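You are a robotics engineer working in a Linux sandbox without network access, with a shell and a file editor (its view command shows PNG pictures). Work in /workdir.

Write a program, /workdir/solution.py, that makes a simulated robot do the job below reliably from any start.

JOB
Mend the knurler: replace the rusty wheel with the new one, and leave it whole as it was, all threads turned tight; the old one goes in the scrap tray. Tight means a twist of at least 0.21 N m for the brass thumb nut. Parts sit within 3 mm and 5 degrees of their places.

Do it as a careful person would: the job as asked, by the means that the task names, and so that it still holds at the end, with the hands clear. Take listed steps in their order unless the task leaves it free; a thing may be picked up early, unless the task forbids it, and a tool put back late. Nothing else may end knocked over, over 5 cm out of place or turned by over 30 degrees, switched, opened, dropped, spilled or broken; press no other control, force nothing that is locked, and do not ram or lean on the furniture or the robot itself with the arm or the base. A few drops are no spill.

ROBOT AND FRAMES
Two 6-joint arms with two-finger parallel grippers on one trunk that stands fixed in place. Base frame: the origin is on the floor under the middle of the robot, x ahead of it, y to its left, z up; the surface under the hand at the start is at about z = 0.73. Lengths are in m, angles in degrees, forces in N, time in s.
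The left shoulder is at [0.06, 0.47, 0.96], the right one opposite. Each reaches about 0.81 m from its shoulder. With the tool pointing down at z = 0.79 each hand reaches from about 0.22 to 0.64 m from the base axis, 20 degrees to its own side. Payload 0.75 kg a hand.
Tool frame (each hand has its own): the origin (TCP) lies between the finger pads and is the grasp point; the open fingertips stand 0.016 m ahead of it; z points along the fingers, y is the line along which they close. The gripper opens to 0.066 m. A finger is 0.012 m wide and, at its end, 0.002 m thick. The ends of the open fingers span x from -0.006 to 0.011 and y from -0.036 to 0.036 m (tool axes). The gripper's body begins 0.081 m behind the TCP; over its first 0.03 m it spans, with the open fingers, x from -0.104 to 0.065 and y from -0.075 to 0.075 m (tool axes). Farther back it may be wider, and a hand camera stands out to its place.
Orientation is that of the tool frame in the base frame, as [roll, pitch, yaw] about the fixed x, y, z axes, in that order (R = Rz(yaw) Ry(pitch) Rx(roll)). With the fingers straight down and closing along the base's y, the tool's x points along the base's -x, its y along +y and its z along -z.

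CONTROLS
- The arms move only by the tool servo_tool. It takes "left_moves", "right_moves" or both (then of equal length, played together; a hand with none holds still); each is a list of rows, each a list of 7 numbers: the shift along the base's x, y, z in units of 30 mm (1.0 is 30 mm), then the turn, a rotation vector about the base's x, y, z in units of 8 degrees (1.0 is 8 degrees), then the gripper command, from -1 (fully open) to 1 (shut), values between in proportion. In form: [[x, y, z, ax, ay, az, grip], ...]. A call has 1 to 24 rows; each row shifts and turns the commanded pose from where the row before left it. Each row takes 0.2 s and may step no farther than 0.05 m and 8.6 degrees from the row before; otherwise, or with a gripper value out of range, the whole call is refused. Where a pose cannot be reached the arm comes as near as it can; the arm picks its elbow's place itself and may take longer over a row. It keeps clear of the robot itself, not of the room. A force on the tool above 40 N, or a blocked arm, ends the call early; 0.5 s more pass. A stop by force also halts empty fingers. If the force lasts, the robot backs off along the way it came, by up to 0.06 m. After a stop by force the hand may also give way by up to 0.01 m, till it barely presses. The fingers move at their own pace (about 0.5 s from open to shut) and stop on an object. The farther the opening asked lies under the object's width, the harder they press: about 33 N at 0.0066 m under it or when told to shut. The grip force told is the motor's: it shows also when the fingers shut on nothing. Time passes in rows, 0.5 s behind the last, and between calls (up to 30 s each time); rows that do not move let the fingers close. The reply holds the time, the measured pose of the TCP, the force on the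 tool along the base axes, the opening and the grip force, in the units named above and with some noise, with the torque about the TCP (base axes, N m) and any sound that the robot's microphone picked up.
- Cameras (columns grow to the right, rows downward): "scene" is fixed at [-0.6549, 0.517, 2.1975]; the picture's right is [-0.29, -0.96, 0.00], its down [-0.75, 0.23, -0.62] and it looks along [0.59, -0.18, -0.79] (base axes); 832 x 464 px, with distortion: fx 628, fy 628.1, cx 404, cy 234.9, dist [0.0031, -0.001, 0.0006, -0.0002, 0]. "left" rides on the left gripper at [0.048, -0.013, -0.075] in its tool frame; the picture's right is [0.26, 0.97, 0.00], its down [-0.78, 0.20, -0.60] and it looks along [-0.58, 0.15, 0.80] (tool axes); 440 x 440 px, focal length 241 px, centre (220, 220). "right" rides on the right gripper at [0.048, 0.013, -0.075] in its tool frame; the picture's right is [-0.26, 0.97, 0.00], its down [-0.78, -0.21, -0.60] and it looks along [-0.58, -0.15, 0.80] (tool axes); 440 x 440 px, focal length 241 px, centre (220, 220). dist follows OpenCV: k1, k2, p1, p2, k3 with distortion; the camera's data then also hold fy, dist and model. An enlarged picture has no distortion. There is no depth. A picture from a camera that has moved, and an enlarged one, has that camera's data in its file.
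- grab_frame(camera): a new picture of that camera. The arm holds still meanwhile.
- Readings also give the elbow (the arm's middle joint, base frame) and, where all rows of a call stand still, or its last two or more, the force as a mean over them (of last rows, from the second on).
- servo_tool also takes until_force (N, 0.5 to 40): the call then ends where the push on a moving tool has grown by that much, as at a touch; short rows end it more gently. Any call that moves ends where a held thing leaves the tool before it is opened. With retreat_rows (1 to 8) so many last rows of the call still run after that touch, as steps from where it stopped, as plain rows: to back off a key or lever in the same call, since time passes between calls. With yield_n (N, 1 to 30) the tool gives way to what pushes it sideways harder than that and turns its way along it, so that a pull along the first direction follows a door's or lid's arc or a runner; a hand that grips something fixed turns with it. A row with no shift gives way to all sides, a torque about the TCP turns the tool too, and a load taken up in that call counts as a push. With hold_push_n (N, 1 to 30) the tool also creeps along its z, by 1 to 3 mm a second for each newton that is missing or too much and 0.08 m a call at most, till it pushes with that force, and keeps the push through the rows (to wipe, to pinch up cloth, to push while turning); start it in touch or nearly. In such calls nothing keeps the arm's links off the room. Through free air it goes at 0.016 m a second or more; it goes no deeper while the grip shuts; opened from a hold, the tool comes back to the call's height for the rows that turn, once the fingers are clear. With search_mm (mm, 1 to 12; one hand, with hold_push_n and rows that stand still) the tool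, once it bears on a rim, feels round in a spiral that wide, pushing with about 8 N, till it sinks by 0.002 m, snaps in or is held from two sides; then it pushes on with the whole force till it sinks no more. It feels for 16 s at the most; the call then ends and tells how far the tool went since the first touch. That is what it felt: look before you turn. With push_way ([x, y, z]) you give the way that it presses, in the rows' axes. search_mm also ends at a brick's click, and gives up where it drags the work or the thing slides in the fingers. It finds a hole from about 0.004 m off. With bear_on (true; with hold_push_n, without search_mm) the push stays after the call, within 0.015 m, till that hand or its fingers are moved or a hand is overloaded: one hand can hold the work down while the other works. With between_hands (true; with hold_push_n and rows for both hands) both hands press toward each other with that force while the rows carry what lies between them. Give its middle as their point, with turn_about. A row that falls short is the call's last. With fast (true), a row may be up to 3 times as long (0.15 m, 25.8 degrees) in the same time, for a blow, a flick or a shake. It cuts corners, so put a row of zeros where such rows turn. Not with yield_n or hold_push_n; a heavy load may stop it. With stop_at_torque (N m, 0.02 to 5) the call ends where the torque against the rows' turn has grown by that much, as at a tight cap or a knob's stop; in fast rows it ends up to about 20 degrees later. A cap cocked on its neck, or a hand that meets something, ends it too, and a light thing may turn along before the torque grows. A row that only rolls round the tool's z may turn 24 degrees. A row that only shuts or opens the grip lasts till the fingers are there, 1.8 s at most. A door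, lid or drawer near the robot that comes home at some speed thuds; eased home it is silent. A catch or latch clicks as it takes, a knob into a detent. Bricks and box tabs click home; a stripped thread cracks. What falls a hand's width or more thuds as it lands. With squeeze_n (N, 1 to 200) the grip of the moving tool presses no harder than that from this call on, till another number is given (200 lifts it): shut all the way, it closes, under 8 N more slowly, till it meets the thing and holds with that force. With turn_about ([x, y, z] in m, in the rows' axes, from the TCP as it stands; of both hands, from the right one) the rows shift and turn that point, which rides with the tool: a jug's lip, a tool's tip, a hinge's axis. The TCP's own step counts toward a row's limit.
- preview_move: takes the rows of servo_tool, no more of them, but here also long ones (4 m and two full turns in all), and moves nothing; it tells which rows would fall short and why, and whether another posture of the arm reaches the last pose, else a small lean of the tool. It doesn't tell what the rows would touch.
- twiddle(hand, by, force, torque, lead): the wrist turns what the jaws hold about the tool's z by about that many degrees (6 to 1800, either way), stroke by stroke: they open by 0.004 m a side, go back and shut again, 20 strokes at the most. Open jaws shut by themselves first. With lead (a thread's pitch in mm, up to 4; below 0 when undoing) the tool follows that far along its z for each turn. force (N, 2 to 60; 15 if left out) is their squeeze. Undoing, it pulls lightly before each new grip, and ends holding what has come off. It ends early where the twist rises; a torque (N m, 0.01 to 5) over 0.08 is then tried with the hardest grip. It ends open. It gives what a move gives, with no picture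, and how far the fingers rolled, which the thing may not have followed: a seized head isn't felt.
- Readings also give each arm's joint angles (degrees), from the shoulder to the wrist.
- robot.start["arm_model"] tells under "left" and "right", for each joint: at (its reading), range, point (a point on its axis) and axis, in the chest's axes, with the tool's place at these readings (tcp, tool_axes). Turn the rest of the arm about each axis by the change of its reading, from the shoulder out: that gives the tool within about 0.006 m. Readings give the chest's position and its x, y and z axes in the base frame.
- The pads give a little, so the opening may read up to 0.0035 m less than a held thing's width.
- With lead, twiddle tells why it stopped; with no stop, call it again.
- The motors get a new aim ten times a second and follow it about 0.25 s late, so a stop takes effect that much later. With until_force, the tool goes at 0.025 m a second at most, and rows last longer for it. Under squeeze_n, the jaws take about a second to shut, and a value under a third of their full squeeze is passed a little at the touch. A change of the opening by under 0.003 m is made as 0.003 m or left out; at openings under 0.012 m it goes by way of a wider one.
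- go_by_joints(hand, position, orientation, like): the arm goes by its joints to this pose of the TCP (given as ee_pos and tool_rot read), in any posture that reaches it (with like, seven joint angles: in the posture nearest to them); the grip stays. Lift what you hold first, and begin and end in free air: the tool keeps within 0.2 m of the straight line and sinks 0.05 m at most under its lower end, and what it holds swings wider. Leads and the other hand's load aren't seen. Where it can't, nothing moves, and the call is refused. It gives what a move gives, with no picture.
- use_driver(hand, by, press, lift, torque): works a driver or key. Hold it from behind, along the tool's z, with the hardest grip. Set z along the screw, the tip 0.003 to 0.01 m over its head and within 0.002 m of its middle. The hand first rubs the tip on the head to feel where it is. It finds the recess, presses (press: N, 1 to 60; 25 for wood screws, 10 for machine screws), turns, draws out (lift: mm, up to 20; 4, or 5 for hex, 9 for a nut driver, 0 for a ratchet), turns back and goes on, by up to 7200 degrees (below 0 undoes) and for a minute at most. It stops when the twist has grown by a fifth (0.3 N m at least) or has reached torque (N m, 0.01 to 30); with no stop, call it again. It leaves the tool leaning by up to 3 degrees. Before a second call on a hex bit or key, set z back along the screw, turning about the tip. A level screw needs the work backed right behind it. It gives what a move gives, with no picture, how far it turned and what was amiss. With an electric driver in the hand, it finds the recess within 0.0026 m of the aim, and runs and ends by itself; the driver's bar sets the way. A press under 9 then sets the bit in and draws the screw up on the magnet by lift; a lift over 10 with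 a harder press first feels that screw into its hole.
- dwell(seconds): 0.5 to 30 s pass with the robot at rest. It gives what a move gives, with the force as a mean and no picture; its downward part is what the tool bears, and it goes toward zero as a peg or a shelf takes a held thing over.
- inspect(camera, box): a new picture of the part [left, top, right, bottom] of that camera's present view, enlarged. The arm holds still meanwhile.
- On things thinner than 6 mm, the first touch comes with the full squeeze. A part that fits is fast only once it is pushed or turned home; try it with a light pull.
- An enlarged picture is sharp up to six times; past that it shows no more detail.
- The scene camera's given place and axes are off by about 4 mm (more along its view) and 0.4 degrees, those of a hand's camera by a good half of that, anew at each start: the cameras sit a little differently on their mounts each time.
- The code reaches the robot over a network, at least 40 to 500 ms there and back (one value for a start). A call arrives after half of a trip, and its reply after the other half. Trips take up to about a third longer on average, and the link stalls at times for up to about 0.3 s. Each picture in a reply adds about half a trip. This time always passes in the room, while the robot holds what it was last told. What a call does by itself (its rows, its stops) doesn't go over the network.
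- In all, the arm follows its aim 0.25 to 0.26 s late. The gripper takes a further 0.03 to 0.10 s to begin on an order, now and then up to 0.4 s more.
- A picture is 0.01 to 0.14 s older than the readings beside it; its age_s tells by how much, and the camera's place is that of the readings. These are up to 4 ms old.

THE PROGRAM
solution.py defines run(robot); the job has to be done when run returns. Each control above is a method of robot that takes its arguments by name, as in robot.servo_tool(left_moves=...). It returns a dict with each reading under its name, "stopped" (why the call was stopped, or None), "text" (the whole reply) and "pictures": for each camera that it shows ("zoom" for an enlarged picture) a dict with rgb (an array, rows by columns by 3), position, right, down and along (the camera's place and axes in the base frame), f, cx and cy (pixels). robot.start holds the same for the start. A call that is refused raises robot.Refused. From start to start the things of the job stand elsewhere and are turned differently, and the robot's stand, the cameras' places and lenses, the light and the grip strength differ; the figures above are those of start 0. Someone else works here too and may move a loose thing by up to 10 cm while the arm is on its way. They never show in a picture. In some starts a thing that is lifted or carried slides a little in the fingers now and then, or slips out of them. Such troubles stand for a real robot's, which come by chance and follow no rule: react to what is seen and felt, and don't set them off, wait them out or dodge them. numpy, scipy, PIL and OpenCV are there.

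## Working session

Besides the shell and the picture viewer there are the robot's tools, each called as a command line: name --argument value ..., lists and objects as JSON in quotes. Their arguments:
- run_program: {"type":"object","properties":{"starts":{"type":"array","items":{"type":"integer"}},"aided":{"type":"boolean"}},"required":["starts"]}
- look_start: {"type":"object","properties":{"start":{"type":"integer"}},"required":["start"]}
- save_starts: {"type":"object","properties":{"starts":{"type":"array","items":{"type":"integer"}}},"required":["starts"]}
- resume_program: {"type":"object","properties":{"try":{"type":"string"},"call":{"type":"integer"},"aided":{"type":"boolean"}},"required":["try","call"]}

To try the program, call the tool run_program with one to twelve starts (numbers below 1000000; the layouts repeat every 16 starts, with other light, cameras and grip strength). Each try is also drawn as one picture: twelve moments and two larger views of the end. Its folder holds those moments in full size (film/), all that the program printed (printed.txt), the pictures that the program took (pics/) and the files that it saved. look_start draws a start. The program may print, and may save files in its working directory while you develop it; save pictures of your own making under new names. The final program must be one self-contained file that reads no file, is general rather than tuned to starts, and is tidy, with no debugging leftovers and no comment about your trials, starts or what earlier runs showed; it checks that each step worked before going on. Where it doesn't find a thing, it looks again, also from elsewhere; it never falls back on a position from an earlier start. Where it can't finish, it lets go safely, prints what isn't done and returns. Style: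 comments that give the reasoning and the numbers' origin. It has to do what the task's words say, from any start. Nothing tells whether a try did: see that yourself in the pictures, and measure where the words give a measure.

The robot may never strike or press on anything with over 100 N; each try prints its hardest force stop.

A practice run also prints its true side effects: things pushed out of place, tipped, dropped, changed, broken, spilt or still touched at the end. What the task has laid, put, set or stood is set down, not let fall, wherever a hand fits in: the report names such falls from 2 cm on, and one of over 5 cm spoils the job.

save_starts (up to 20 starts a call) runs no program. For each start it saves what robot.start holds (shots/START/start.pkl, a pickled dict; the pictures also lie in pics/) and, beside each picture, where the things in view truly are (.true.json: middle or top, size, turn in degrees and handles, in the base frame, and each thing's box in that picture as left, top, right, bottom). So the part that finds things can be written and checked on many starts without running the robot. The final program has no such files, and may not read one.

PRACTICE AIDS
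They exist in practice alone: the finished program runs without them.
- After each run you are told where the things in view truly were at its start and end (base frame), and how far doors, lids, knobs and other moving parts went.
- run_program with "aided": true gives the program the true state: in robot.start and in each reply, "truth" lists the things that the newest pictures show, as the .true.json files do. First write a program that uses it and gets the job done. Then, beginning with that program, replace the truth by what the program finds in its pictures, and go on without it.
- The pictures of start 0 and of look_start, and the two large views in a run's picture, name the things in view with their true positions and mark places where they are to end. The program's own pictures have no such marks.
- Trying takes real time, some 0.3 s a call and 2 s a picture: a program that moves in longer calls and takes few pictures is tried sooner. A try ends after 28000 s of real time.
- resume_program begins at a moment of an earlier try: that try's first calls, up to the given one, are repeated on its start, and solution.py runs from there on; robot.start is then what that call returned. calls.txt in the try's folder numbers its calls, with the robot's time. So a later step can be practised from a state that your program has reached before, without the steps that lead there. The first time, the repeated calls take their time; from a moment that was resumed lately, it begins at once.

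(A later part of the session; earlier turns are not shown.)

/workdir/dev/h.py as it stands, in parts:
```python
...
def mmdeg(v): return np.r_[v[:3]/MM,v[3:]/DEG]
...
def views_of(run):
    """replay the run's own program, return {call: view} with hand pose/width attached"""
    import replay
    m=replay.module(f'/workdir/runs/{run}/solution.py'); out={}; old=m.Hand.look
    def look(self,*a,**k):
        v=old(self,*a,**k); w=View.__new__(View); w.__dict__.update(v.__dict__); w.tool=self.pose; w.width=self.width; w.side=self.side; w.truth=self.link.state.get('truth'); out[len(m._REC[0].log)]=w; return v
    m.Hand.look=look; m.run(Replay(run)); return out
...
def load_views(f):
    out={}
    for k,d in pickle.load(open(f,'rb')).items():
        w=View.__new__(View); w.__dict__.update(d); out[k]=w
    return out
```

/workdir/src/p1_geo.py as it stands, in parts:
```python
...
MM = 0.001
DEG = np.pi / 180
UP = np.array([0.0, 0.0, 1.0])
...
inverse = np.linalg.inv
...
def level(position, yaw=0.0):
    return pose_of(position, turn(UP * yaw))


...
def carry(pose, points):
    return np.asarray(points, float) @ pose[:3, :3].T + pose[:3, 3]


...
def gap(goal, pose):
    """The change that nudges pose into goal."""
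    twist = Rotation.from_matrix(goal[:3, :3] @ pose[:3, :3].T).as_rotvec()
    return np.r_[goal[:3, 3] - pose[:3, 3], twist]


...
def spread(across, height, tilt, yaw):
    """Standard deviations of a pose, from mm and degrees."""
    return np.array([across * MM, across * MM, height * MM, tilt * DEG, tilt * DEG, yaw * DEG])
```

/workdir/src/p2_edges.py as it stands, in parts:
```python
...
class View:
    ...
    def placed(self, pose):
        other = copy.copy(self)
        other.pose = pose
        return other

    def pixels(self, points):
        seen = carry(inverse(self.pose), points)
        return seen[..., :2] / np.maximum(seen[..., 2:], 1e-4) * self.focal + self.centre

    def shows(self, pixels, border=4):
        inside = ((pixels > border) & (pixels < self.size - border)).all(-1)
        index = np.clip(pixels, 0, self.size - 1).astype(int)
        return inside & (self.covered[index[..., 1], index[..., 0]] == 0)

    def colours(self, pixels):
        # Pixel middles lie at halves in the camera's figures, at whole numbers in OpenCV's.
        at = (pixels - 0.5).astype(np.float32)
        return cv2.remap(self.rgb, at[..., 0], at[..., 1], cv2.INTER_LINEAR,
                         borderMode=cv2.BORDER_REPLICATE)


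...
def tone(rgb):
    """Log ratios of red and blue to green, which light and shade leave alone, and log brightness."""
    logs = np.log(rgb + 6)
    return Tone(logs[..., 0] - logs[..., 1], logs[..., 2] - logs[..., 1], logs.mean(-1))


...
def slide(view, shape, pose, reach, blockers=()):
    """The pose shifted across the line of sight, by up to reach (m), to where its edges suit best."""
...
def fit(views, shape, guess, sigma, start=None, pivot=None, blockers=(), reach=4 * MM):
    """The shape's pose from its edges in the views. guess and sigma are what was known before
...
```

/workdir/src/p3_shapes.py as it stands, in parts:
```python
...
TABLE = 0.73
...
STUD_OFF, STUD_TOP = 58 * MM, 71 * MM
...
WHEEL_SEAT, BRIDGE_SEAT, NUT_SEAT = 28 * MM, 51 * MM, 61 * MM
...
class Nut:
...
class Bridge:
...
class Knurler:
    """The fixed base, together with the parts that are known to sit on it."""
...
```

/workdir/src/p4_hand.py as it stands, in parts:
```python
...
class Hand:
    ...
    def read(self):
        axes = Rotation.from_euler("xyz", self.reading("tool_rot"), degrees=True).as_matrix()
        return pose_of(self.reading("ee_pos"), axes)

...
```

View /workdir/pics/m.png

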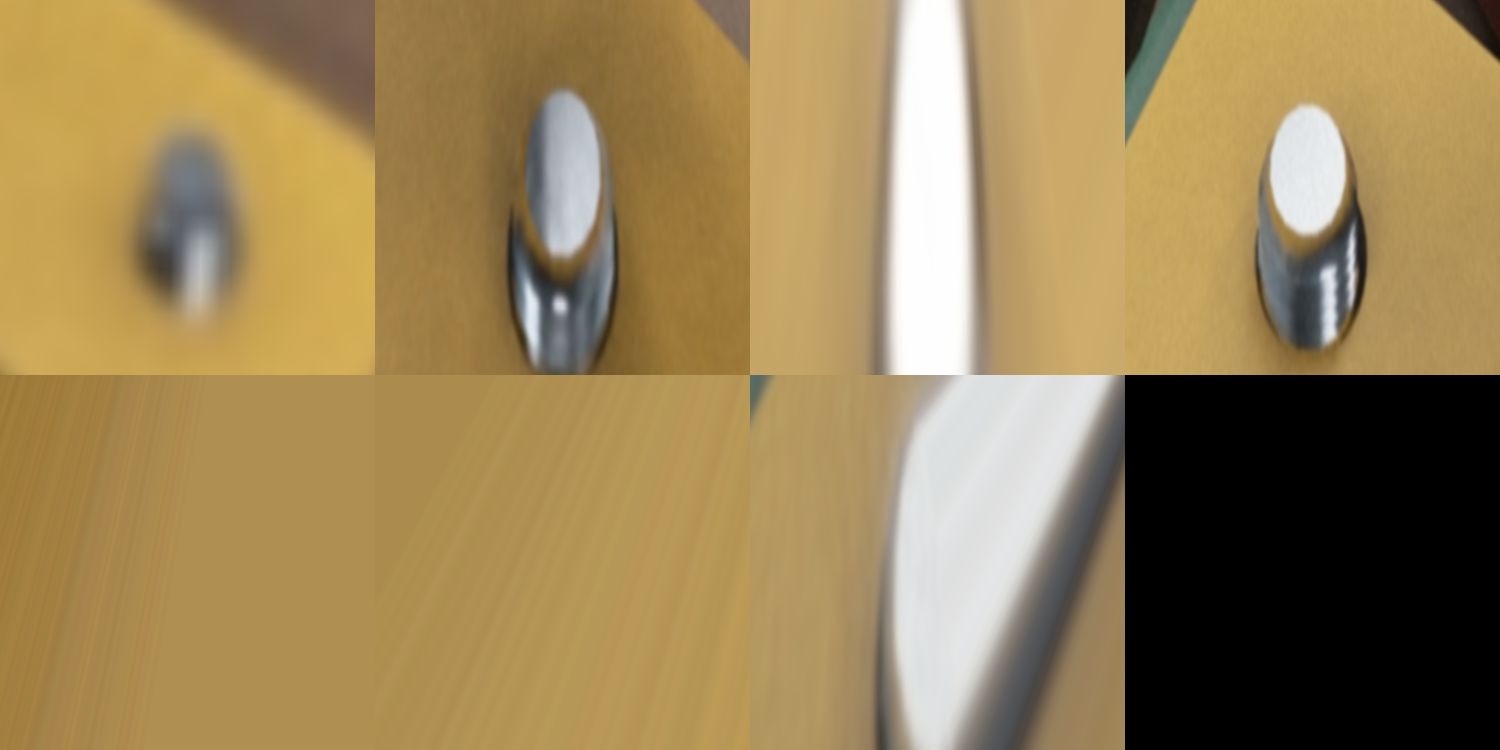

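```bash
cd /workdir && python3 t9.py 012_start9 133 256 right | awk '{print}' | sed 's/  */ /g' | cut -c1-140 | sed -n '1,9p;14,19p;28,33p;38,43p;48,53p;100,118p'
```

```text
133 dc [ -1.71 -1.81 15.93 -2.33 -14.39] dq [ -0.93 -0.54 15.28 -2.23 -14.26] lag [-0.34 -1.81 -0.21 -0.13 0.05] 92 46 [5.8, 6.6, -1.2]
135 dc [-0.70 3.35 0.93 0.41 -2.80] dq [-0.69 1.79 1.35 0.16 -2.96] lag [-0.36 -0.25 -0.63 0.11 0.21] 92 46 [-1.2, 0.6, 1.3]
136 dc [ 0.00 0.89 -0.77 0.03 -0.94] dq [-0.00 1.02 -0.25 0.10 -0.77] lag [-0.35 -0.38 -1.15 0.04 0.03] 92 46 [-4.1, -6.1, 1.0]
137 dc [-0.00 0.00 -0.00 -0.00 0.00] dq [-0.01 0.05 -0.07 -0.00 -0.08] lag [-0.34 -0.43 -1.08 0.04 0.11] 92 29 [-3.2, -3.2, 3.1]
138 dc [ 0.00 -0.01 0.02 -0.00 -0.01] dq [ 0.03 0.17 -0.34 0.09 0.41] lag [-0.37 -0.61 -0.71 -0.04 -0.31] -53 29 [-2.8, -2.3, 7.5]
139 dc [-0.00 0.01 -0.02 0.00 0.01] dq [-0.02 -0.03 0.01 0.05 0.08] lag [-0.35 -0.58 -0.74 -0.09 -0.38] -89 29 [-4.4, -4.1, 5.7]
140 dc [-0.00 0.00 -0.00 0.00 0.00] dq [ 0.01 0.02 -0.02 -0.01 -0.11] lag [-0.37 -0.60 -0.72 -0.08 -0.27] -89 44 [1.2, 2.4, 0.8]
141 dc [ 0.01 -0.01 0.01 -0.00 -0.01] dq [-0.11 0.15 -0.14 -0.01 -0.63] lag [-0.25 -0.75 -0.57 -0.07 0.36] 54 44 [0.4, 0.8, 1.0]
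142 dc [-0.01 0.01 -0.01 0.00 0.01] dq [-0.03 0.06 0.03 -0.02 0.32] lag [-0.23 -0.81 -0.62 -0.05 0.05] 91 44 [-1.7, -0.6, -0.1]
147 dc [-0.00 -0.00 0.00 -0.00 -0.00] dq [ 0.00 -0.04 0.05 0.00 -0.01] lag [ 0.14 -0.76 -0.91 0.08 0.19] 91 28 [-2.6, -3.1, 0.0]
148 dc [ 0.00 -0.01 0.02 -0.00 -0.01] dq [-0.08 -0.03 -0.02 -0.14 0.20] lag [ 0.22 -0.74 -0.87 0.23 -0.01] -52 28 [-3.2, -5.8, 0.3]
149 dc [-0.00 0.01 -0.02 0.00 0.01] dq [-0.04 0.02 -0.06 0.04 -0.01] lag [ 0.26 -0.75 -0.84 0.19 0.01] -88 28 [-1.5, -3.3, 1.8]
150 dc [ 0.00 0.00 -0.00 -0.00 0.00] dq [ 0.01 -0.01 0.01 -0.01 -0.11] lag [ 0.25 -0.74 -0.85 0.20 0.12] -89 44 [1.0, 2.0, 0.0]
151 dc [ 0.01 -0.01 0.01 -0.00 -0.01] dq [ 0.03 0.10 -0.14 0.29 -0.36] lag [ 0.23 -0.85 -0.69 -0.09 0.48] 54 44 [2.5, 1.9, 0.2]
152 dc [-0.01 0.01 -0.01 0.00 0.01] dq [ 0.03 0.00 -0.06 -0.09 0.45] lag [ 0.19 -0.85 -0.65 0.00 0.03] 91 44 [-1.8, -1.7, 0.7]
161 dc [ 0.00 -0.00 0.00 -0.05 -0.18] dq [ 0.01 -0.00 -0.01 0.10 -0.58] lag [ 0.16 -0.94 -0.52 -0.16 0.03] 92 44 [-0.3, -0.4, 0.7]
162 dc [ 0.00 -0.00 0.00 -0.17 0.59] dq [ 0.02 -0.07 0.12 -0.11 0.15] lag [ 0.14 -0.87 -0.63 -0.22 0.47] 92 44 [1.4, 0.4, 0.4]
163 dc [-0.00 0.00 -0.00 0.00 0.00] dq [ 0.01 0.06 -0.21 -0.08 0.27] lag [ 0.13 -0.93 -0.43 -0.14 0.20] 92 28 [-1.7, -3.2, -0.1]
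164 dc [ 0.00 -0.01 0.02 -0.00 -0.01] dq [ 0.01 -0.04 0.04 -0.16 0.05] lag [ 0.12 -0.90 -0.44 0.03 0.14] -51 28 [-0.7, 0.1, 3.1]
165 dc [-0.00 0.01 -0.02 0.00 0.01] dq [-0.04 -0.00 0.00 0.10 -0.01] lag [ 0.16 -0.88 -0.46 -0.08 0.17] -87 28 [-1.7, -1.3, 0.4]
166 dc [ 0.00 -0.00 0.00 -0.00 -0.00] dq [ 0.00 0.00 -0.06 0.20 0.42] lag [ 0.16 -0.89 -0.40 -0.27 -0.26] -88 44 [-2.9, -4.0, 0.9]
171 dc [ 0.00 0.00 -0.00 0.04 0.00] dq [ 0.01 0.03 -0.06 0.00 0.03] lag [ 0.11 -0.97 -0.64 0.46 -0.08] 92 44 [-2.2, -3.1, 1.4]
172 dc [-0.25 -1.82 1.09 0.27 -1.20] dq [ 0.09 -0.60 0.47 0.39 -1.18] lag [-0.22 -2.18 -0.02 0.34 -0.09] 92 44 [5.4, 6.8, -3.3]
173 dc [ 0.00 0.00 -0.00 -0.00 -0.00] dq [-0.07 -0.31 0.51 0.22 0.09] lag [-0.15 -1.87 -0.53 0.12 -0.17] 91 28 [3.2, 4.3, -0.2]
174 dc [ 0.00 -0.01 0.02 -0.00 -0.01] dq [-0.45 -0.25 0.31 0.10 0.14] lag [ 0.30 -1.63 -0.82 0.02 -0.33] -53 28 [-0.3, -2.4, 0.3]
175 dc [-0.00 0.01 -0.02 0.00 0.01] dq [-0.04 0.02 -0.07 0.02 -0.15] lag [ 0.34 -1.64 -0.77 -0.00 -0.16] -89 28 [-0.5, -1.8, -2.4]
176 dc [ 0.00 -0.00 -0.00 -0.00 0.00] dq [-0.00 -0.02 0.06 -0.01 -0.24] lag [ 0.34 -1.62 -0.83 0.01 0.08] -89 44 [0.6, 1.4, 0.3]
181 dc [-0.21 0.00 -0.00 -0.52 -0.19] dq [-0.12 0.07 -0.09 -0.45 0.12] lag [-0.39 -1.53 -0.25 -0.17 -0.09] 91 44 [3.2, 4.4, -1.9]
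182 dc [ 0.00 -0.00 0.00 -0.16 -0.21] dq [-0.01 -0.08 0.34 -0.23 -0.55] lag [-0.37 -1.45 -0.59 -0.10 0.25] 91 44 [2.5, 3.6, -1.3]
183 dc [-0.00 0.00 -0.00 -0.00 0.00] dq [-0.03 0.00 -0.09 -0.23 -0.11] lag [-0.34 -1.45 -0.51 0.13 0.36] 92 29 [2.6, 3.4, 0.1]
184 dc [ 0.00 -0.01 0.02 -0.00 -0.01] dq [-0.00 -0.02 -0.08 0.71 -0.13] lag [-0.34 -1.44 -0.40 -0.58 0.48] -52 28 [1.2, 3.4, 0.6]
185 dc [-0.00 0.01 -0.02 0.00 0.01] dq [ 0.10 -0.10 0.08 -0.13 0.16] lag [-0.44 -1.33 -0.51 -0.45 0.33] -88 28 [-3.5, -1.8, -0.1]
186 dc [ 0.00 0.00 -0.00 -0.00 0.00] dq [-0.13 0.06 -0.09 -0.33 0.42] lag [-0.32 -1.40 -0.42 -0.12 -0.08] -88 44 [-1.6, -2.2, -0.8]
239 dc [ 0.02 -5.55 -5.05 0.01 8.78] dq [-0.03 -3.45 -4.93 -0.29 9.10] lag [-0.08 -2.00 -1.40 0.04 0.47] 1 46 [-0.5, -1.2, -3.3]
240 dc [-0.00 0.00 -0.00 0.00 0.00] dq [ 0.02 -0.22 -0.08 -0.01 -0.10] lag [-0.11 -1.78 -1.32 0.04 0.58] 1 50 [1.9, 3.3, -1.8]
241 dc [ 4.01 13.23 -17.39 0.58 5.38] dq [ 3.63 11.72 -16.87 0.54 5.37] lag [ 0.28 -0.27 -1.84 0.08 0.59] -36 50 [-5.0, -8.4, 0.7]
244 dc [ 0.17 4.01 4.11 -0.21 -7.96] dq [ 0.04 4.26 2.77 -0.04 -7.39] lag [ 0.41 -0.52 -0.50 -0.10 0.01] -36 50 [0.7, 0.7, 1.6]
245 dc [ 0.17 0.52 1.04 -0.06 -1.54] dq [ 0.24 0.62 0.76 -0.13 -1.69] lag [ 0.35 -0.62 -0.22 -0.03 0.17] -35 50 [1.2, 0.6, 2.3]
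246 dc [-0.00 -0.00 0.00 -0.34 0.65] dq [ 0.04 0.18 0.18 -0.01 0.73] lag [ 0.31 -0.80 -0.40 -0.36 0.09] -34 50 [-1.8, -2.1, 1.1]
247 dc [-0.48 -0.00 -1.01 0.24 0.09] dq [ 0.00 0.12 -0.09 -0.02 -0.04] lag [-0.17 -0.92 -1.32 -0.10 0.22] -35 50 [-5.0, -6.1, 1.5]
248 dc [-0.15 0.00 -0.64 0.12 0.36] dq [ 0.02 0.02 -1.34 -0.03 0.68] lag [-0.34 -0.93 -0.62 0.05 -0.10] -35 50 [-5.7, -7.6, 0.7]
249 dc [-0.17 0.62 -0.00 0.17 0.38] dq [-0.13 0.01 0.42 0.08 -0.37] lag [-0.38 -0.32 -1.05 0.14 0.65] -35 50 [-1.8, -1.6, 2.3]
250 dc [-0.04 -0.00 0.22 0.07 0.26] dq [-0.04 0.22 0.12 0.19 0.27] lag [-0.37 -0.54 -0.95 0.03 0.64] -35 50 [1.5, 2.5, 1.1]
251 dc [ 0.01 -0.00 -1.02 -0.14 0.24] dq [-0.02 0.24 -0.73 -0.03 0.71] lag [-0.34 -0.79 -1.24 -0.09 0.17] -35 50 [-4.7, -8.4, 0.6]
252 dc [-0.00 0.00 -0.00 -0.00 -0.25] dq [-0.02 0.02 -0.20 0.04 -0.40] lag [-0.32 -0.81 -1.04 -0.14 0.33] -35 50 [-1.7, -1.5, 0.9]
253 dc [ 0.00 0.00 -0.00 0.02 0.74] dq [-0.08 0.02 -0.02 0.09 0.55] lag [-0.24 -0.82 -1.02 -0.21 0.51] -35 50 [-2.6, -3.2, 0.4]
255 dc [-0.00 0.00 -0.00 -0.00 0.00] dq [-0.06 0.00 -0.02 -0.12 0.18] lag [-0.18 -0.83 -1.00 -0.09 0.33] -35 32 [-1.3, -0.1, 1.2]
256 dc [ 0.31 -2.89 2.01 -0.05 -1.16] dq [ 0.01 -0.88 1.70 -0.01 -1.68] lag [ 0.12 -2.84 -0.69 -0.13 0.85] -35 32 [10.9, 15.6, -8.5]
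```

```bash
cd /workdir && cat > t13.py <<'E'
exec(open('dev/h.py').read())
A={}
for s in (0,5,7,10,14,15):
    V=views_of(f'013_start{s}')
    for c in (10,12,14): A[s,c]=V[c].__dict__
pickle.dump(A,open('v013.pkl','wb'))
V=load_views('v013.pkl')
full=Knurler([(Bridge(),UP*BRIDGE_SEAT)]+[(Nut(0),np.array([x,0,NUT_SEAT])) for x in(-STUD_OFF,STUD_OFF)])
for s in (0,5,7,10,14,15):
    v=V[s,12]; T={t['name']:t for t in v.truth if 'centre' in t}; c=T['yellow bridge']; K=level([*c['centre'][:2],TABLE],c['yaw']*DEG)
    f=fit([v],full,K,spread(8,6,4,3),slide(v,full,K,.04),v.tool[:3,3],reach=7*MM); v=v.placed(K@inverse(f.pose)@v.pose)
    def tn(p):
        px=v.pixels(np.array(p)); px=px[v.shows(px)]
        return np.median(np.array(tone(v.colours(px[None])[0])),1) if len(px) else np.full(3,np.nan)
    ring=lambda c,r: np.array(c)+[[r*np.cos(a),r*np.sin(a),0] for a in np.arange(0,6.28,.3)]
    w=tn(carry(K,[[x,y,0] for x in np.linspace(-.12,.12,13) for y in(-.06,-.08,-.1)]))
    L=T['leaflet']; Lp=level([*L['centre'][:2],TABLE],L['yaw']*DEG)
    print(s,'%.2f'%f.share,mmdeg(gap(f.pose,K)),'wood',w,'green',tn(carry(K,[[x,-.03,.014] for x in np.linspace(-.07,.07,9)]))-w,'yel',tn(carry(K,[[x,0,.061] for x in(-.03,-.02,.02,.03)]))-w,
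      'nut',tn(carry(K,ring([.058,0,.077],.01)))-w,'\n    wheel',tn(ring(np.array(T['new wheel']['centre'])+UP*.011,.014))-w,'tray',tn(ring(T['scrap tray']['centre'],.03))-w,'paper',tn(carry(Lp,[[x,-.088,.008] for x in np.linspace(-.15,.15,20)]))-w)
E
python3 t13.py
```

```text
0 0.64 [ 7.67 30.01  2.23  4.27  0.21 -1.95] wood [ 0.16 -0.11  4.3 ] green [-0.34  0.05  0.28] yel [ 0.02 -0.37  0.63] nut [-0.14  0.01  1.05] 
    wheel [-0.18  0.15  0.97] tray [nan nan nan] paper [-0.15  0.1   0.67]
5 0.66 [ 5.18  4.12  0.01  0.79 -0.9   0.84] wood [ 0.21 -0.17  4.45] green [-0.36  0.07  0.2 ] yel [ 0.   -0.34  0.59] nut [-0.21  0.02  1.07] 
    wheel [-0.22  0.19  0.95] tray [nan nan nan] paper [-0.18  0.12  0.62]
7 0.59 [ 2.1  18.21  1.36  2.38 -1.56  1.48] wood [ 0.19 -0.17  4.56] green [-0.37  0.08  0.1 ] yel [-0.02 -0.32  0.49] nut [-0.2   0.09  0.96] 
    wheel [nan nan nan] tray [0.37 0.14 0.2 ] paper [-0.19  0.12  0.53]
10 0.76 [-17.23  17.61  -3.2    0.36   3.     5.47] wood [ 0.25 -0.19  4.61] green [-0.35  0.07  0.12] yel [-0.01 -0.4   0.44] nut [-0.18 -0.01  0.82] 
    wheel [-0.21  0.18  0.93] tray [0.39 0.13 0.13] paper [-0.18  0.12  0.54]
14 0.70 [ 5.13 26.56  2.38  2.89 -0.89  4.24] wood [ 0.2  -0.2   4.38] green [-0.38  0.07  0.12] yel [ 0.02 -0.4   0.47] nut [-0.16 -0.05  0.89] 
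    wheel [-0.22  0.2   0.78] tray [0.36 0.13 0.13] paper [-0.18  0.12  0.56]
15 0.74 [-4.1  12.27 -2.42  2.56  0.94 -5.86] wood [ 0.14 -0.16  4.3 ] green [-0.36  0.07  0.12] yel [ 0.01 -0.4   0.48] nut [-0.16 -0.05  0.91] 
    wheel [-0.2   0.18  1.09] tray [0.37 0.13 0.11] paper [-0.18  0.11  0.36]
```

```bash
cd /workdir && ls -la . src dev && cat src/p1_geo.py src/p2_edges.py
```

```text
.:
total 563752
drwxr-xr-x  8 agent agent      4096 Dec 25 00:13 .
drwxr-xr-x 22 root  root       4096 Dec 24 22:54 ..
-rwxr-xr-x  1 agent agent       158 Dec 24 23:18 build.sh
drwxr-xr-x  2 agent agent      4096 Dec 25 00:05 dev
-rw-r--r--  1 agent agent 398267460 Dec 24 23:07 fit0.pkl
-rw-r--r--  1 agent agent       470 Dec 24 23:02 mont.py
drwxr-xr-x  2 agent agent      4096 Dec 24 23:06 pics
-rw-r--r--  1 agent agent       268 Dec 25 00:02 pk.py
-rw-r--r--  1 agent agent       446 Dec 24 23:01 reach.py
-rw-r--r--  1 agent agent      1371 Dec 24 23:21 replay.py
drwxr-xr-x 22 agent agent      4096 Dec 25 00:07 runs
drwxr-xr-x 18 agent agent      4096 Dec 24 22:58 shots
-rw-r--r--  1 agent agent     31588 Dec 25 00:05 solution.py
drwxr-xr-x  2 agent agent      4096 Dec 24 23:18 src
drwxr-xr-x  3 agent agent      4096 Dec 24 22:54 start0
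-rw-r--r--  1 agent agent       742 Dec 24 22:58 summ.py
-rw-r--r--  1 agent agent       704 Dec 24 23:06 t1.py
-rw-r--r--  1 agent agent      1193 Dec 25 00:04 t10.py
-rw-r--r--  1 agent agent       209 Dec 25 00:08 t11.py
-rw-r--r--  1 agent agent       944 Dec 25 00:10 t12.py
-rw-r--r--  1 agent agent      1450 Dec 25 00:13 t13.py
-rw-r--r--  1 agent agent       776 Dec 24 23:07 t2.py
-rw-r--r--  1 agent agent      2285 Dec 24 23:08 t3.py
-rw-r--r--  1 agent agent       850 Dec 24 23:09 t4.py
-rw-r--r--  1 agent agent      1175 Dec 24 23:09 t5.py
-rw-r--r--  1 agent agent      1292 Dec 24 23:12 t6.py
-rw-r--r--  1 agent agent      1436 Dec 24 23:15 t7.py
-rw-r--r--  1 agent agent      2448 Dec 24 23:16 t8.py
-rw-r--r--  1 agent agent      1251 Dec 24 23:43 t9.py
-rw-r--r--  1 agent agent 133506498 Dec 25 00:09 v012.pkl
-rw-r--r--  1 agent agent  45351727 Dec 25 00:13 v013.pkl

dev:
total 64
drwxr-xr-x 2 agent agent 4096 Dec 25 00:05 .
drwxr-xr-x 8 agent agent 4096 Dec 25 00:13 ..
-rw-r--r-- 1 agent agent 1675 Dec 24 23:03 base.py
-rw-r--r-- 1 agent agent 1211 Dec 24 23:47 common.py
-rw-r--r-- 1 agent agent 1985 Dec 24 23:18 e1.py
-rw-r--r-- 1 agent agent 1748 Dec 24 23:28 e2.py
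-rw-r--r-- 1 agent agent 1627 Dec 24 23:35 e3.py
-rw-r--r-- 1 agent agent 4937 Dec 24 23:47 e4.py
-rw-r--r-- 1 agent agent  993 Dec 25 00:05 e5.py
-rw-r--r-- 1 agent agent 2103 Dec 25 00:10 h.py
-rw-r--r-- 1 agent agent 1059 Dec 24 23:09 kin.py
-rw-r--r-- 1 agent agent 1153 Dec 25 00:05 logwrap.py
-rw-r--r-- 1 agent agent  887 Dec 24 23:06 ov.py
-rw-r--r-- 1 agent agent 6344 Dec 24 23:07 v0.py

src:
total 44
drwxr-xr-x 2 agent agent  4096 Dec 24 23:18 .
drwxr-xr-x 8 agent agent  4096 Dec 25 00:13 ..
-rw-r--r-- 1 agent agent  2220 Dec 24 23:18 p1_geo.py
-rw-r--r-- 1 agent agent 10313 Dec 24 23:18 p2_edges.py
-rw-r--r-- 1 agent agent  4836 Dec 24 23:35 p3_shapes.py
-rw-r--r-- 1 agent agent 10862 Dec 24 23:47 p4_hand.py
import copy
from collections import namedtuple

import cv2
import numpy as np
from scipy.spatial.transform import Rotation

MM = 0.001
DEG = np.pi / 180
UP = np.array([0.0, 0.0, 1.0])


class Trouble(Exception):
    """A step could not be done."""


# ---------------------------------------------------------------- poses (4 x 4 matrices)

inverse = np.linalg.inv
norm = np.linalg.norm


def pose_of(position=(0, 0, 0), axes=np.eye(3)):
    pose = np.eye(4)
    pose[:3, :3], pose[:3, 3] = axes, position
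    return pose


def turn(vector):
    return Rotation.from_rotvec(vector).as_matrix()


def level(position, yaw=0.0):
    return pose_of(position, turn(UP * yaw))


def raised(pose, height):
    return pose_of(UP * height) @ pose


def carry(pose, points):
    return np.asarray(points, float) @ pose[:3, :3].T + pose[:3, 3]


def nudged(pose, change, pivot=None):
    """The pose shifted by change[:3] and turned by change[3:] about the pivot (or its origin)."""
    pivot = pose[:3, 3] if pivot is None else pivot
    axes = turn(change[3:])
    return pose_of(pivot + change[:3] - axes @ pivot, axes) @ pose


def gap(goal, pose):
    """The change that nudges pose into goal."""
    twist = Rotation.from_matrix(goal[:3, :3] @ pose[:3, :3].T).as_rotvec()
    return np.r_[goal[:3, 3] - pose[:3, 3], twist]


def yaw_of(pose):
    return np.arctan2(pose[1, 0], pose[0, 0])


def tilt_of(pose):
    return np.arccos(np.clip(pose[2, 2], -1, 1))


def wrapped(angle, period=2 * np.pi):
    return (angle + period / 2) % period - period / 2


def unit(vectors):
    return vectors / (norm(vectors, axis=-1, keepdims=True) + 1e-12)


def square_up(axes):
    left, _, right = np.linalg.svd(axes)
    return left @ right


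def pointing(position, yaw, lean=0.0):
    """A tool pose with the fingers down. The camera looks towards yaw, and the fingertips lean
    that way too. The lean is about the closing line, so the pads stay upright."""
    return pose_of(position, turn(UP * yaw) @ turn([0, np.pi - lean, 0]))


def spread(across, height, tilt, yaw):
    """Standard deviations of a pose, from mm and degrees."""
    return np.array([across * MM, across * MM, height * MM, tilt * DEG, tilt * DEG, yaw * DEG])


# ---------------------------------------------------------------- pictures and edges

class View:
    """A picture with its camera's pose, and the pixels that the fingers cover."""

    def __init__(self, picture):
        self.rgb = cv2.GaussianBlur(picture["rgb"].astype(np.float32), (0, 0), 0.7)
        self.focal = picture["f"]
        self.centre = np.array([picture["cx"], picture["cy"]])
        self.size = np.array(self.rgb.shape[1::-1])
        axes = np.column_stack([picture["right"], picture["down"], picture["along"]])
        self.pose = pose_of(picture["position"], square_up(axes))
        self.covered = np.zeros(self.rgb.shape[:2], np.uint8)

    def placed(self, pose):
        other = copy.copy(self)
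        other.pose = pose
        return other

    def pixels(self, points):
        seen = carry(inverse(self.pose), points)
        return seen[..., :2] / np.maximum(seen[..., 2:], 1e-4) * self.focal + self.centre

    def shows(self, pixels, border=4):
        inside = ((pixels > border) & (pixels < self.size - border)).all(-1)
        index = np.clip(pixels, 0, self.size - 1).astype(int)
        return inside & (self.covered[index[..., 1], index[..., 0]] == 0)

    def colours(self, pixels):
        # Pixel middles lie at halves in the camera's figures, at whole numbers in OpenCV's.
        at = (pixels - 0.5).astype(np.float32)
        return cv2.remap(self.rgb, at[..., 0], at[..., 1], cv2.INTER_LINEAR,
                         borderMode=cv2.BORDER_REPLICATE)


Tone = namedtuple("Tone", "red blue light")


def tone(rgb):
    """Log ratios of red and blue to green, which light and shade leave alone, and log brightness."""
    logs = np.log(rgb + 6)
    return Tone(logs[..., 0] - logs[..., 1], logs[..., 2] - logs[..., 1], logs.mean(-1))


def over(value, limit, soft=0.04):
    """A soft 'value > limit', from 0 to 1."""
    return 0.5 + 0.5 * np.tanh((value - limit) / (2 * soft))


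# How well the tones just inside (a) and outside (b) an edge suit its kind.
EDGE_KINDS = {
    "green": lambda a, b: over(-a.red, 0.02) * over(b.red - a.red, 0.12),
    "yellow": lambda a, b: over(-a.blue, 0.35) * over(b.blue - a.blue, 0.22),
    "yellow top": lambda a, b: over(-a.blue, 0.35) * over(a.light - b.light, 0.15),
    "washer": lambda a, b: over(a.light - b.light, 0.2) * over(-b.red, 0.05),
    "bright": lambda a, b: over(a.light - b.light, 0.15),
    "dark": lambda a, b: over(b.light - a.light, 0.2),
    "any": lambda a, b: over(abs(a.light - b.light) + abs(a.blue - b.blue), 0.15),
}

# Points on an edge, its direction there, the way out of the face that it bounds, and its weight.
Edge = namedtuple("Edge", "kind points along out weight")
# A box (half its size) or an upright cylinder (radius, radius, half its height).
Solid = namedtuple("Solid", "round middle half")
Fit = namedtuple("Fit", "pose share count sigma")


def line_edge(kind, start, end, out, weight=1.0, step=1.5 * MM):
    start, end = np.array(start, float), np.array(end, float)
    count = max(2, int(norm(end - start) / step))
    points = start + ((np.arange(count) + 0.5) / count)[:, None] * (end - start)
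    return Edge(kind, points, np.tile(unit(end - start), (count, 1)), np.tile(out, (count, 1)), weight)


def ring_edge(kind, middle, radius, weight=1.0, sides=0):
    """A level circle; with sides, the polygon that has its flats at this radius."""
    count = 12 * max(2, int(radius / (3 * MM)))
    angle = (np.arange(count) + 0.5) * 2 * np.pi / count
    off = wrapped(angle - np.pi / sides, 2 * np.pi / sides) if sides else 0 * angle
    rays, out = (np.column_stack([np.cos(a), np.sin(a), 0 * a]) for a in (angle, angle - off))
    return Edge(kind, middle + rays * (radius / np.cos(off))[:, None], np.cross(UP, out), out, weight)


def hides(solid, points, eye):
    """Which of the points lie behind the solid, seen from eye (all in the solid's frame)."""
    start, way = points - solid.middle, eye - points + 1e-9
    first, second = (-solid.half - start) / way, (solid.half - start) / way
    enter = np.maximum(np.minimum(first, second).max(1), 0)
    leave = np.minimum(np.maximum(first, second).min(1), 1)
    if not solid.round:
        return enter < leave
    nearest = -(start[:, :2] * way[:, :2]).sum(1) / (way[:, :2] ** 2).sum(1)
    passing = start[:, :2] + np.clip(nearest, enter, leave)[:, None] * way[:, :2]
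    return (enter < leave) & (norm(passing, axis=1) < solid.half[0])


def visible_edges(view, shape, pose, blockers):
    """Per edge of the shape: the edge, and its visible points with their pixels and normals."""
    eye = view.pose[:3, 3]
    own_eye = carry(inverse(pose), eye)
    for edge in shape.edges(own_eye):
        points = carry(pose, edge.points)
        pixels = view.pixels(points)
        along = unit(view.pixels(carry(pose, edge.points + 1e-4 * edge.along)) - pixels)
        normals = along[:, ::-1] * [-1, 1]
        outward = view.pixels(carry(pose, edge.points + 1e-4 * edge.out)) - pixels
        normals *= np.sign((outward * normals).sum(1))[:, None]
        free = view.shows(pixels)
        # An edge is tested from 2 mm above itself, so that its own solid does not hide it.
        lifted = points + 2 * MM * unit(eye - points)
        for other, place in [(shape, pose), *blockers]:
            back = inverse(place)
            for solid in other.solids:
                free &= ~hides(solid, carry(back, lifted), carry(back, eye))
        if free.any():
            yield edge, edge.points[free], pixels[free], normals[free]


def seek_edges(view, kind, pixels, normals, reach):
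    """How far along each normal (pixels) the best edge of this kind lies, and whether there is one."""
    steps = np.arange(-np.ceil(reach) - 3, np.ceil(reach) + 3.1, 0.5)
    line = pixels[:, None] + steps[None, :, None] * normals[:, None]
    side = (normals[:, ::-1] * [-1, 1])[:, None]
    profile = sum(view.colours(line + k * side) for k in (-1, 0, 1)) / 3
    steps = steps[6:-6]
    slope = norm(profile[:, 7:-5] - profile[:, 5:-7], axis=-1)
    peak = np.zeros(slope.shape, bool)
    peak[:, 1:-1] = (slope[:, 1:-1] >= slope[:, :-2]) & (slope[:, 1:-1] > slope[:, 2:])
    suits = EDGE_KINDS[kind](tone(profile[:, 2:-10]), tone(profile[:, 10:-2]))
    score = peak * suits * slope / (slope + 10) * np.exp(-0.8 * (steps / reach) ** 2)
    rows, best = np.arange(len(pixels)), np.clip(score.argmax(1), 1, len(steps) - 2)
    before, at, after = (slope[rows, best + k] for k in (-1, 0, 1))
    fraction = np.clip((before - after) / (2 * (before - 2 * at + after) - 1e-9), -0.5, 0.5)
    return steps[best] + 0.5 * fraction, score[rows, best] > 0.15


def slide(view, shape, pose, reach, blockers=()):
    """The pose shifted across the line of sight, by up to reach (m), to where its edges suit best."""
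    depth = carry(inverse(view.pose), pose[:3, 3])[2]
    span = reach / depth * view.focal
    step = max(1.0, span / 25)
    shifts = np.stack(np.meshgrid(*[np.arange(-span, span + step, step)] * 2), -1)
    straddle = max(2.0, 1.3 * MM / depth * view.focal, step)
    score, middle = np.zeros(shifts.shape[:2]), []
    for edge, points, pixels, normals in visible_edges(view, shape, pose, blockers):
        middle.append(points)
        at = pixels[::3, None] + shifts.reshape(1, -1, 2)
        across = straddle * normals[::3, None]
        suits = EDGE_KINDS[edge.kind](tone(view.colours(at - across)), tone(view.colours(at + across)))
        score += (suits * view.shows(at)).sum(0).reshape(score.shape)
    if not middle:
        return pose
    score = cv2.GaussianBlur(score, (0, 0), 1.0) * (1 - 0.1 * (norm(shifts, axis=-1) / span) ** 2)
    shift = shifts[np.unravel_index(score.argmax(), score.shape)]
    depth = carry(inverse(view.pose) @ pose, np.vstack(middle).mean(0))[2]
    return pose_of(view.pose[:3, :2] @ shift * depth / view.focal) @ pose


def fit(views, shape, guess, sigma, start=None, pivot=None, blockers=(), reach=4 * MM):
    """The shape's pose from its edges in the views. guess and sigma are what was known before
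    (turns about pivot); the search begins at start, reach wide, and narrows."""
    pivot = guess[:3, 3] if pivot is None else pivot
    pose = guess if start is None else start
    reaches = [reach * 0.6 ** k for k in range(9) if reach * 0.6 ** k > 0.7 * MM] + [0.6 * MM] * 2
    for width in reaches:
        found, sought = [], 0
        for view in views:
            for edge, points, pixels, normals in visible_edges(view, shape, pose, blockers):
                scale = view.focal / carry(inverse(view.pose) @ pose, points)[:, 2].mean()
                wide = max(2.0, width * scale)
                offsets, good = seek_edges(view, edge.kind, pixels, normals, wide)
                sought += len(points)
                # An edge is placed to 0.3 px, and the shapes are true to about 0.1 mm.
                noise = np.hypot(0.3, 0.1 * MM * scale)
                found.append((view, points[good], (pixels + offsets[:, None] * normals)[good],
                              normals[good], edge.weight, noise, max(1.5 * noise, wide / 4)))
        for _ in range(4):
            moved = gap(pose @ inverse(guess) @ pose_of(pivot), pose_of(pivot))
            centre = pivot + moved[:3]
            normal, pull, count = np.diag(sigma ** -2.0), moved / sigma ** 2, 0
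            for view, points, targets, normals, weight, noise, outlier in found:
                points = carry(pose, points)
                seen = carry(inverse(view.pose), points)
                miss = ((view.pixels(points) - targets) * normals).sum(1)
                slope = np.column_stack([normals, -(normals * seen[:, :2]).sum(1) / seen[:, 2]])
                slope = (slope * view.focal / seen[:, 2:]) @ view.pose[:3, :3].T
                rows = np.hstack([slope, np.cross(points - centre, slope)])
                # Neighbours on an edge share their errors, so ten count as one.
                weights = 0.1 * weight / noise ** 2 / (1 + (miss / outlier) ** 2)
                normal, pull = normal + rows.T @ (weights[:, None] * rows), pull + rows.T @ (weights * miss)
                count += int((abs(miss) < 2.5 * noise).sum())
            pose = nudged(pose, -np.linalg.solve(normal, pull), centre)
    return Fit(pose, count / max(sought, 1), count, np.sqrt(np.diag(inverse(normal))))
```

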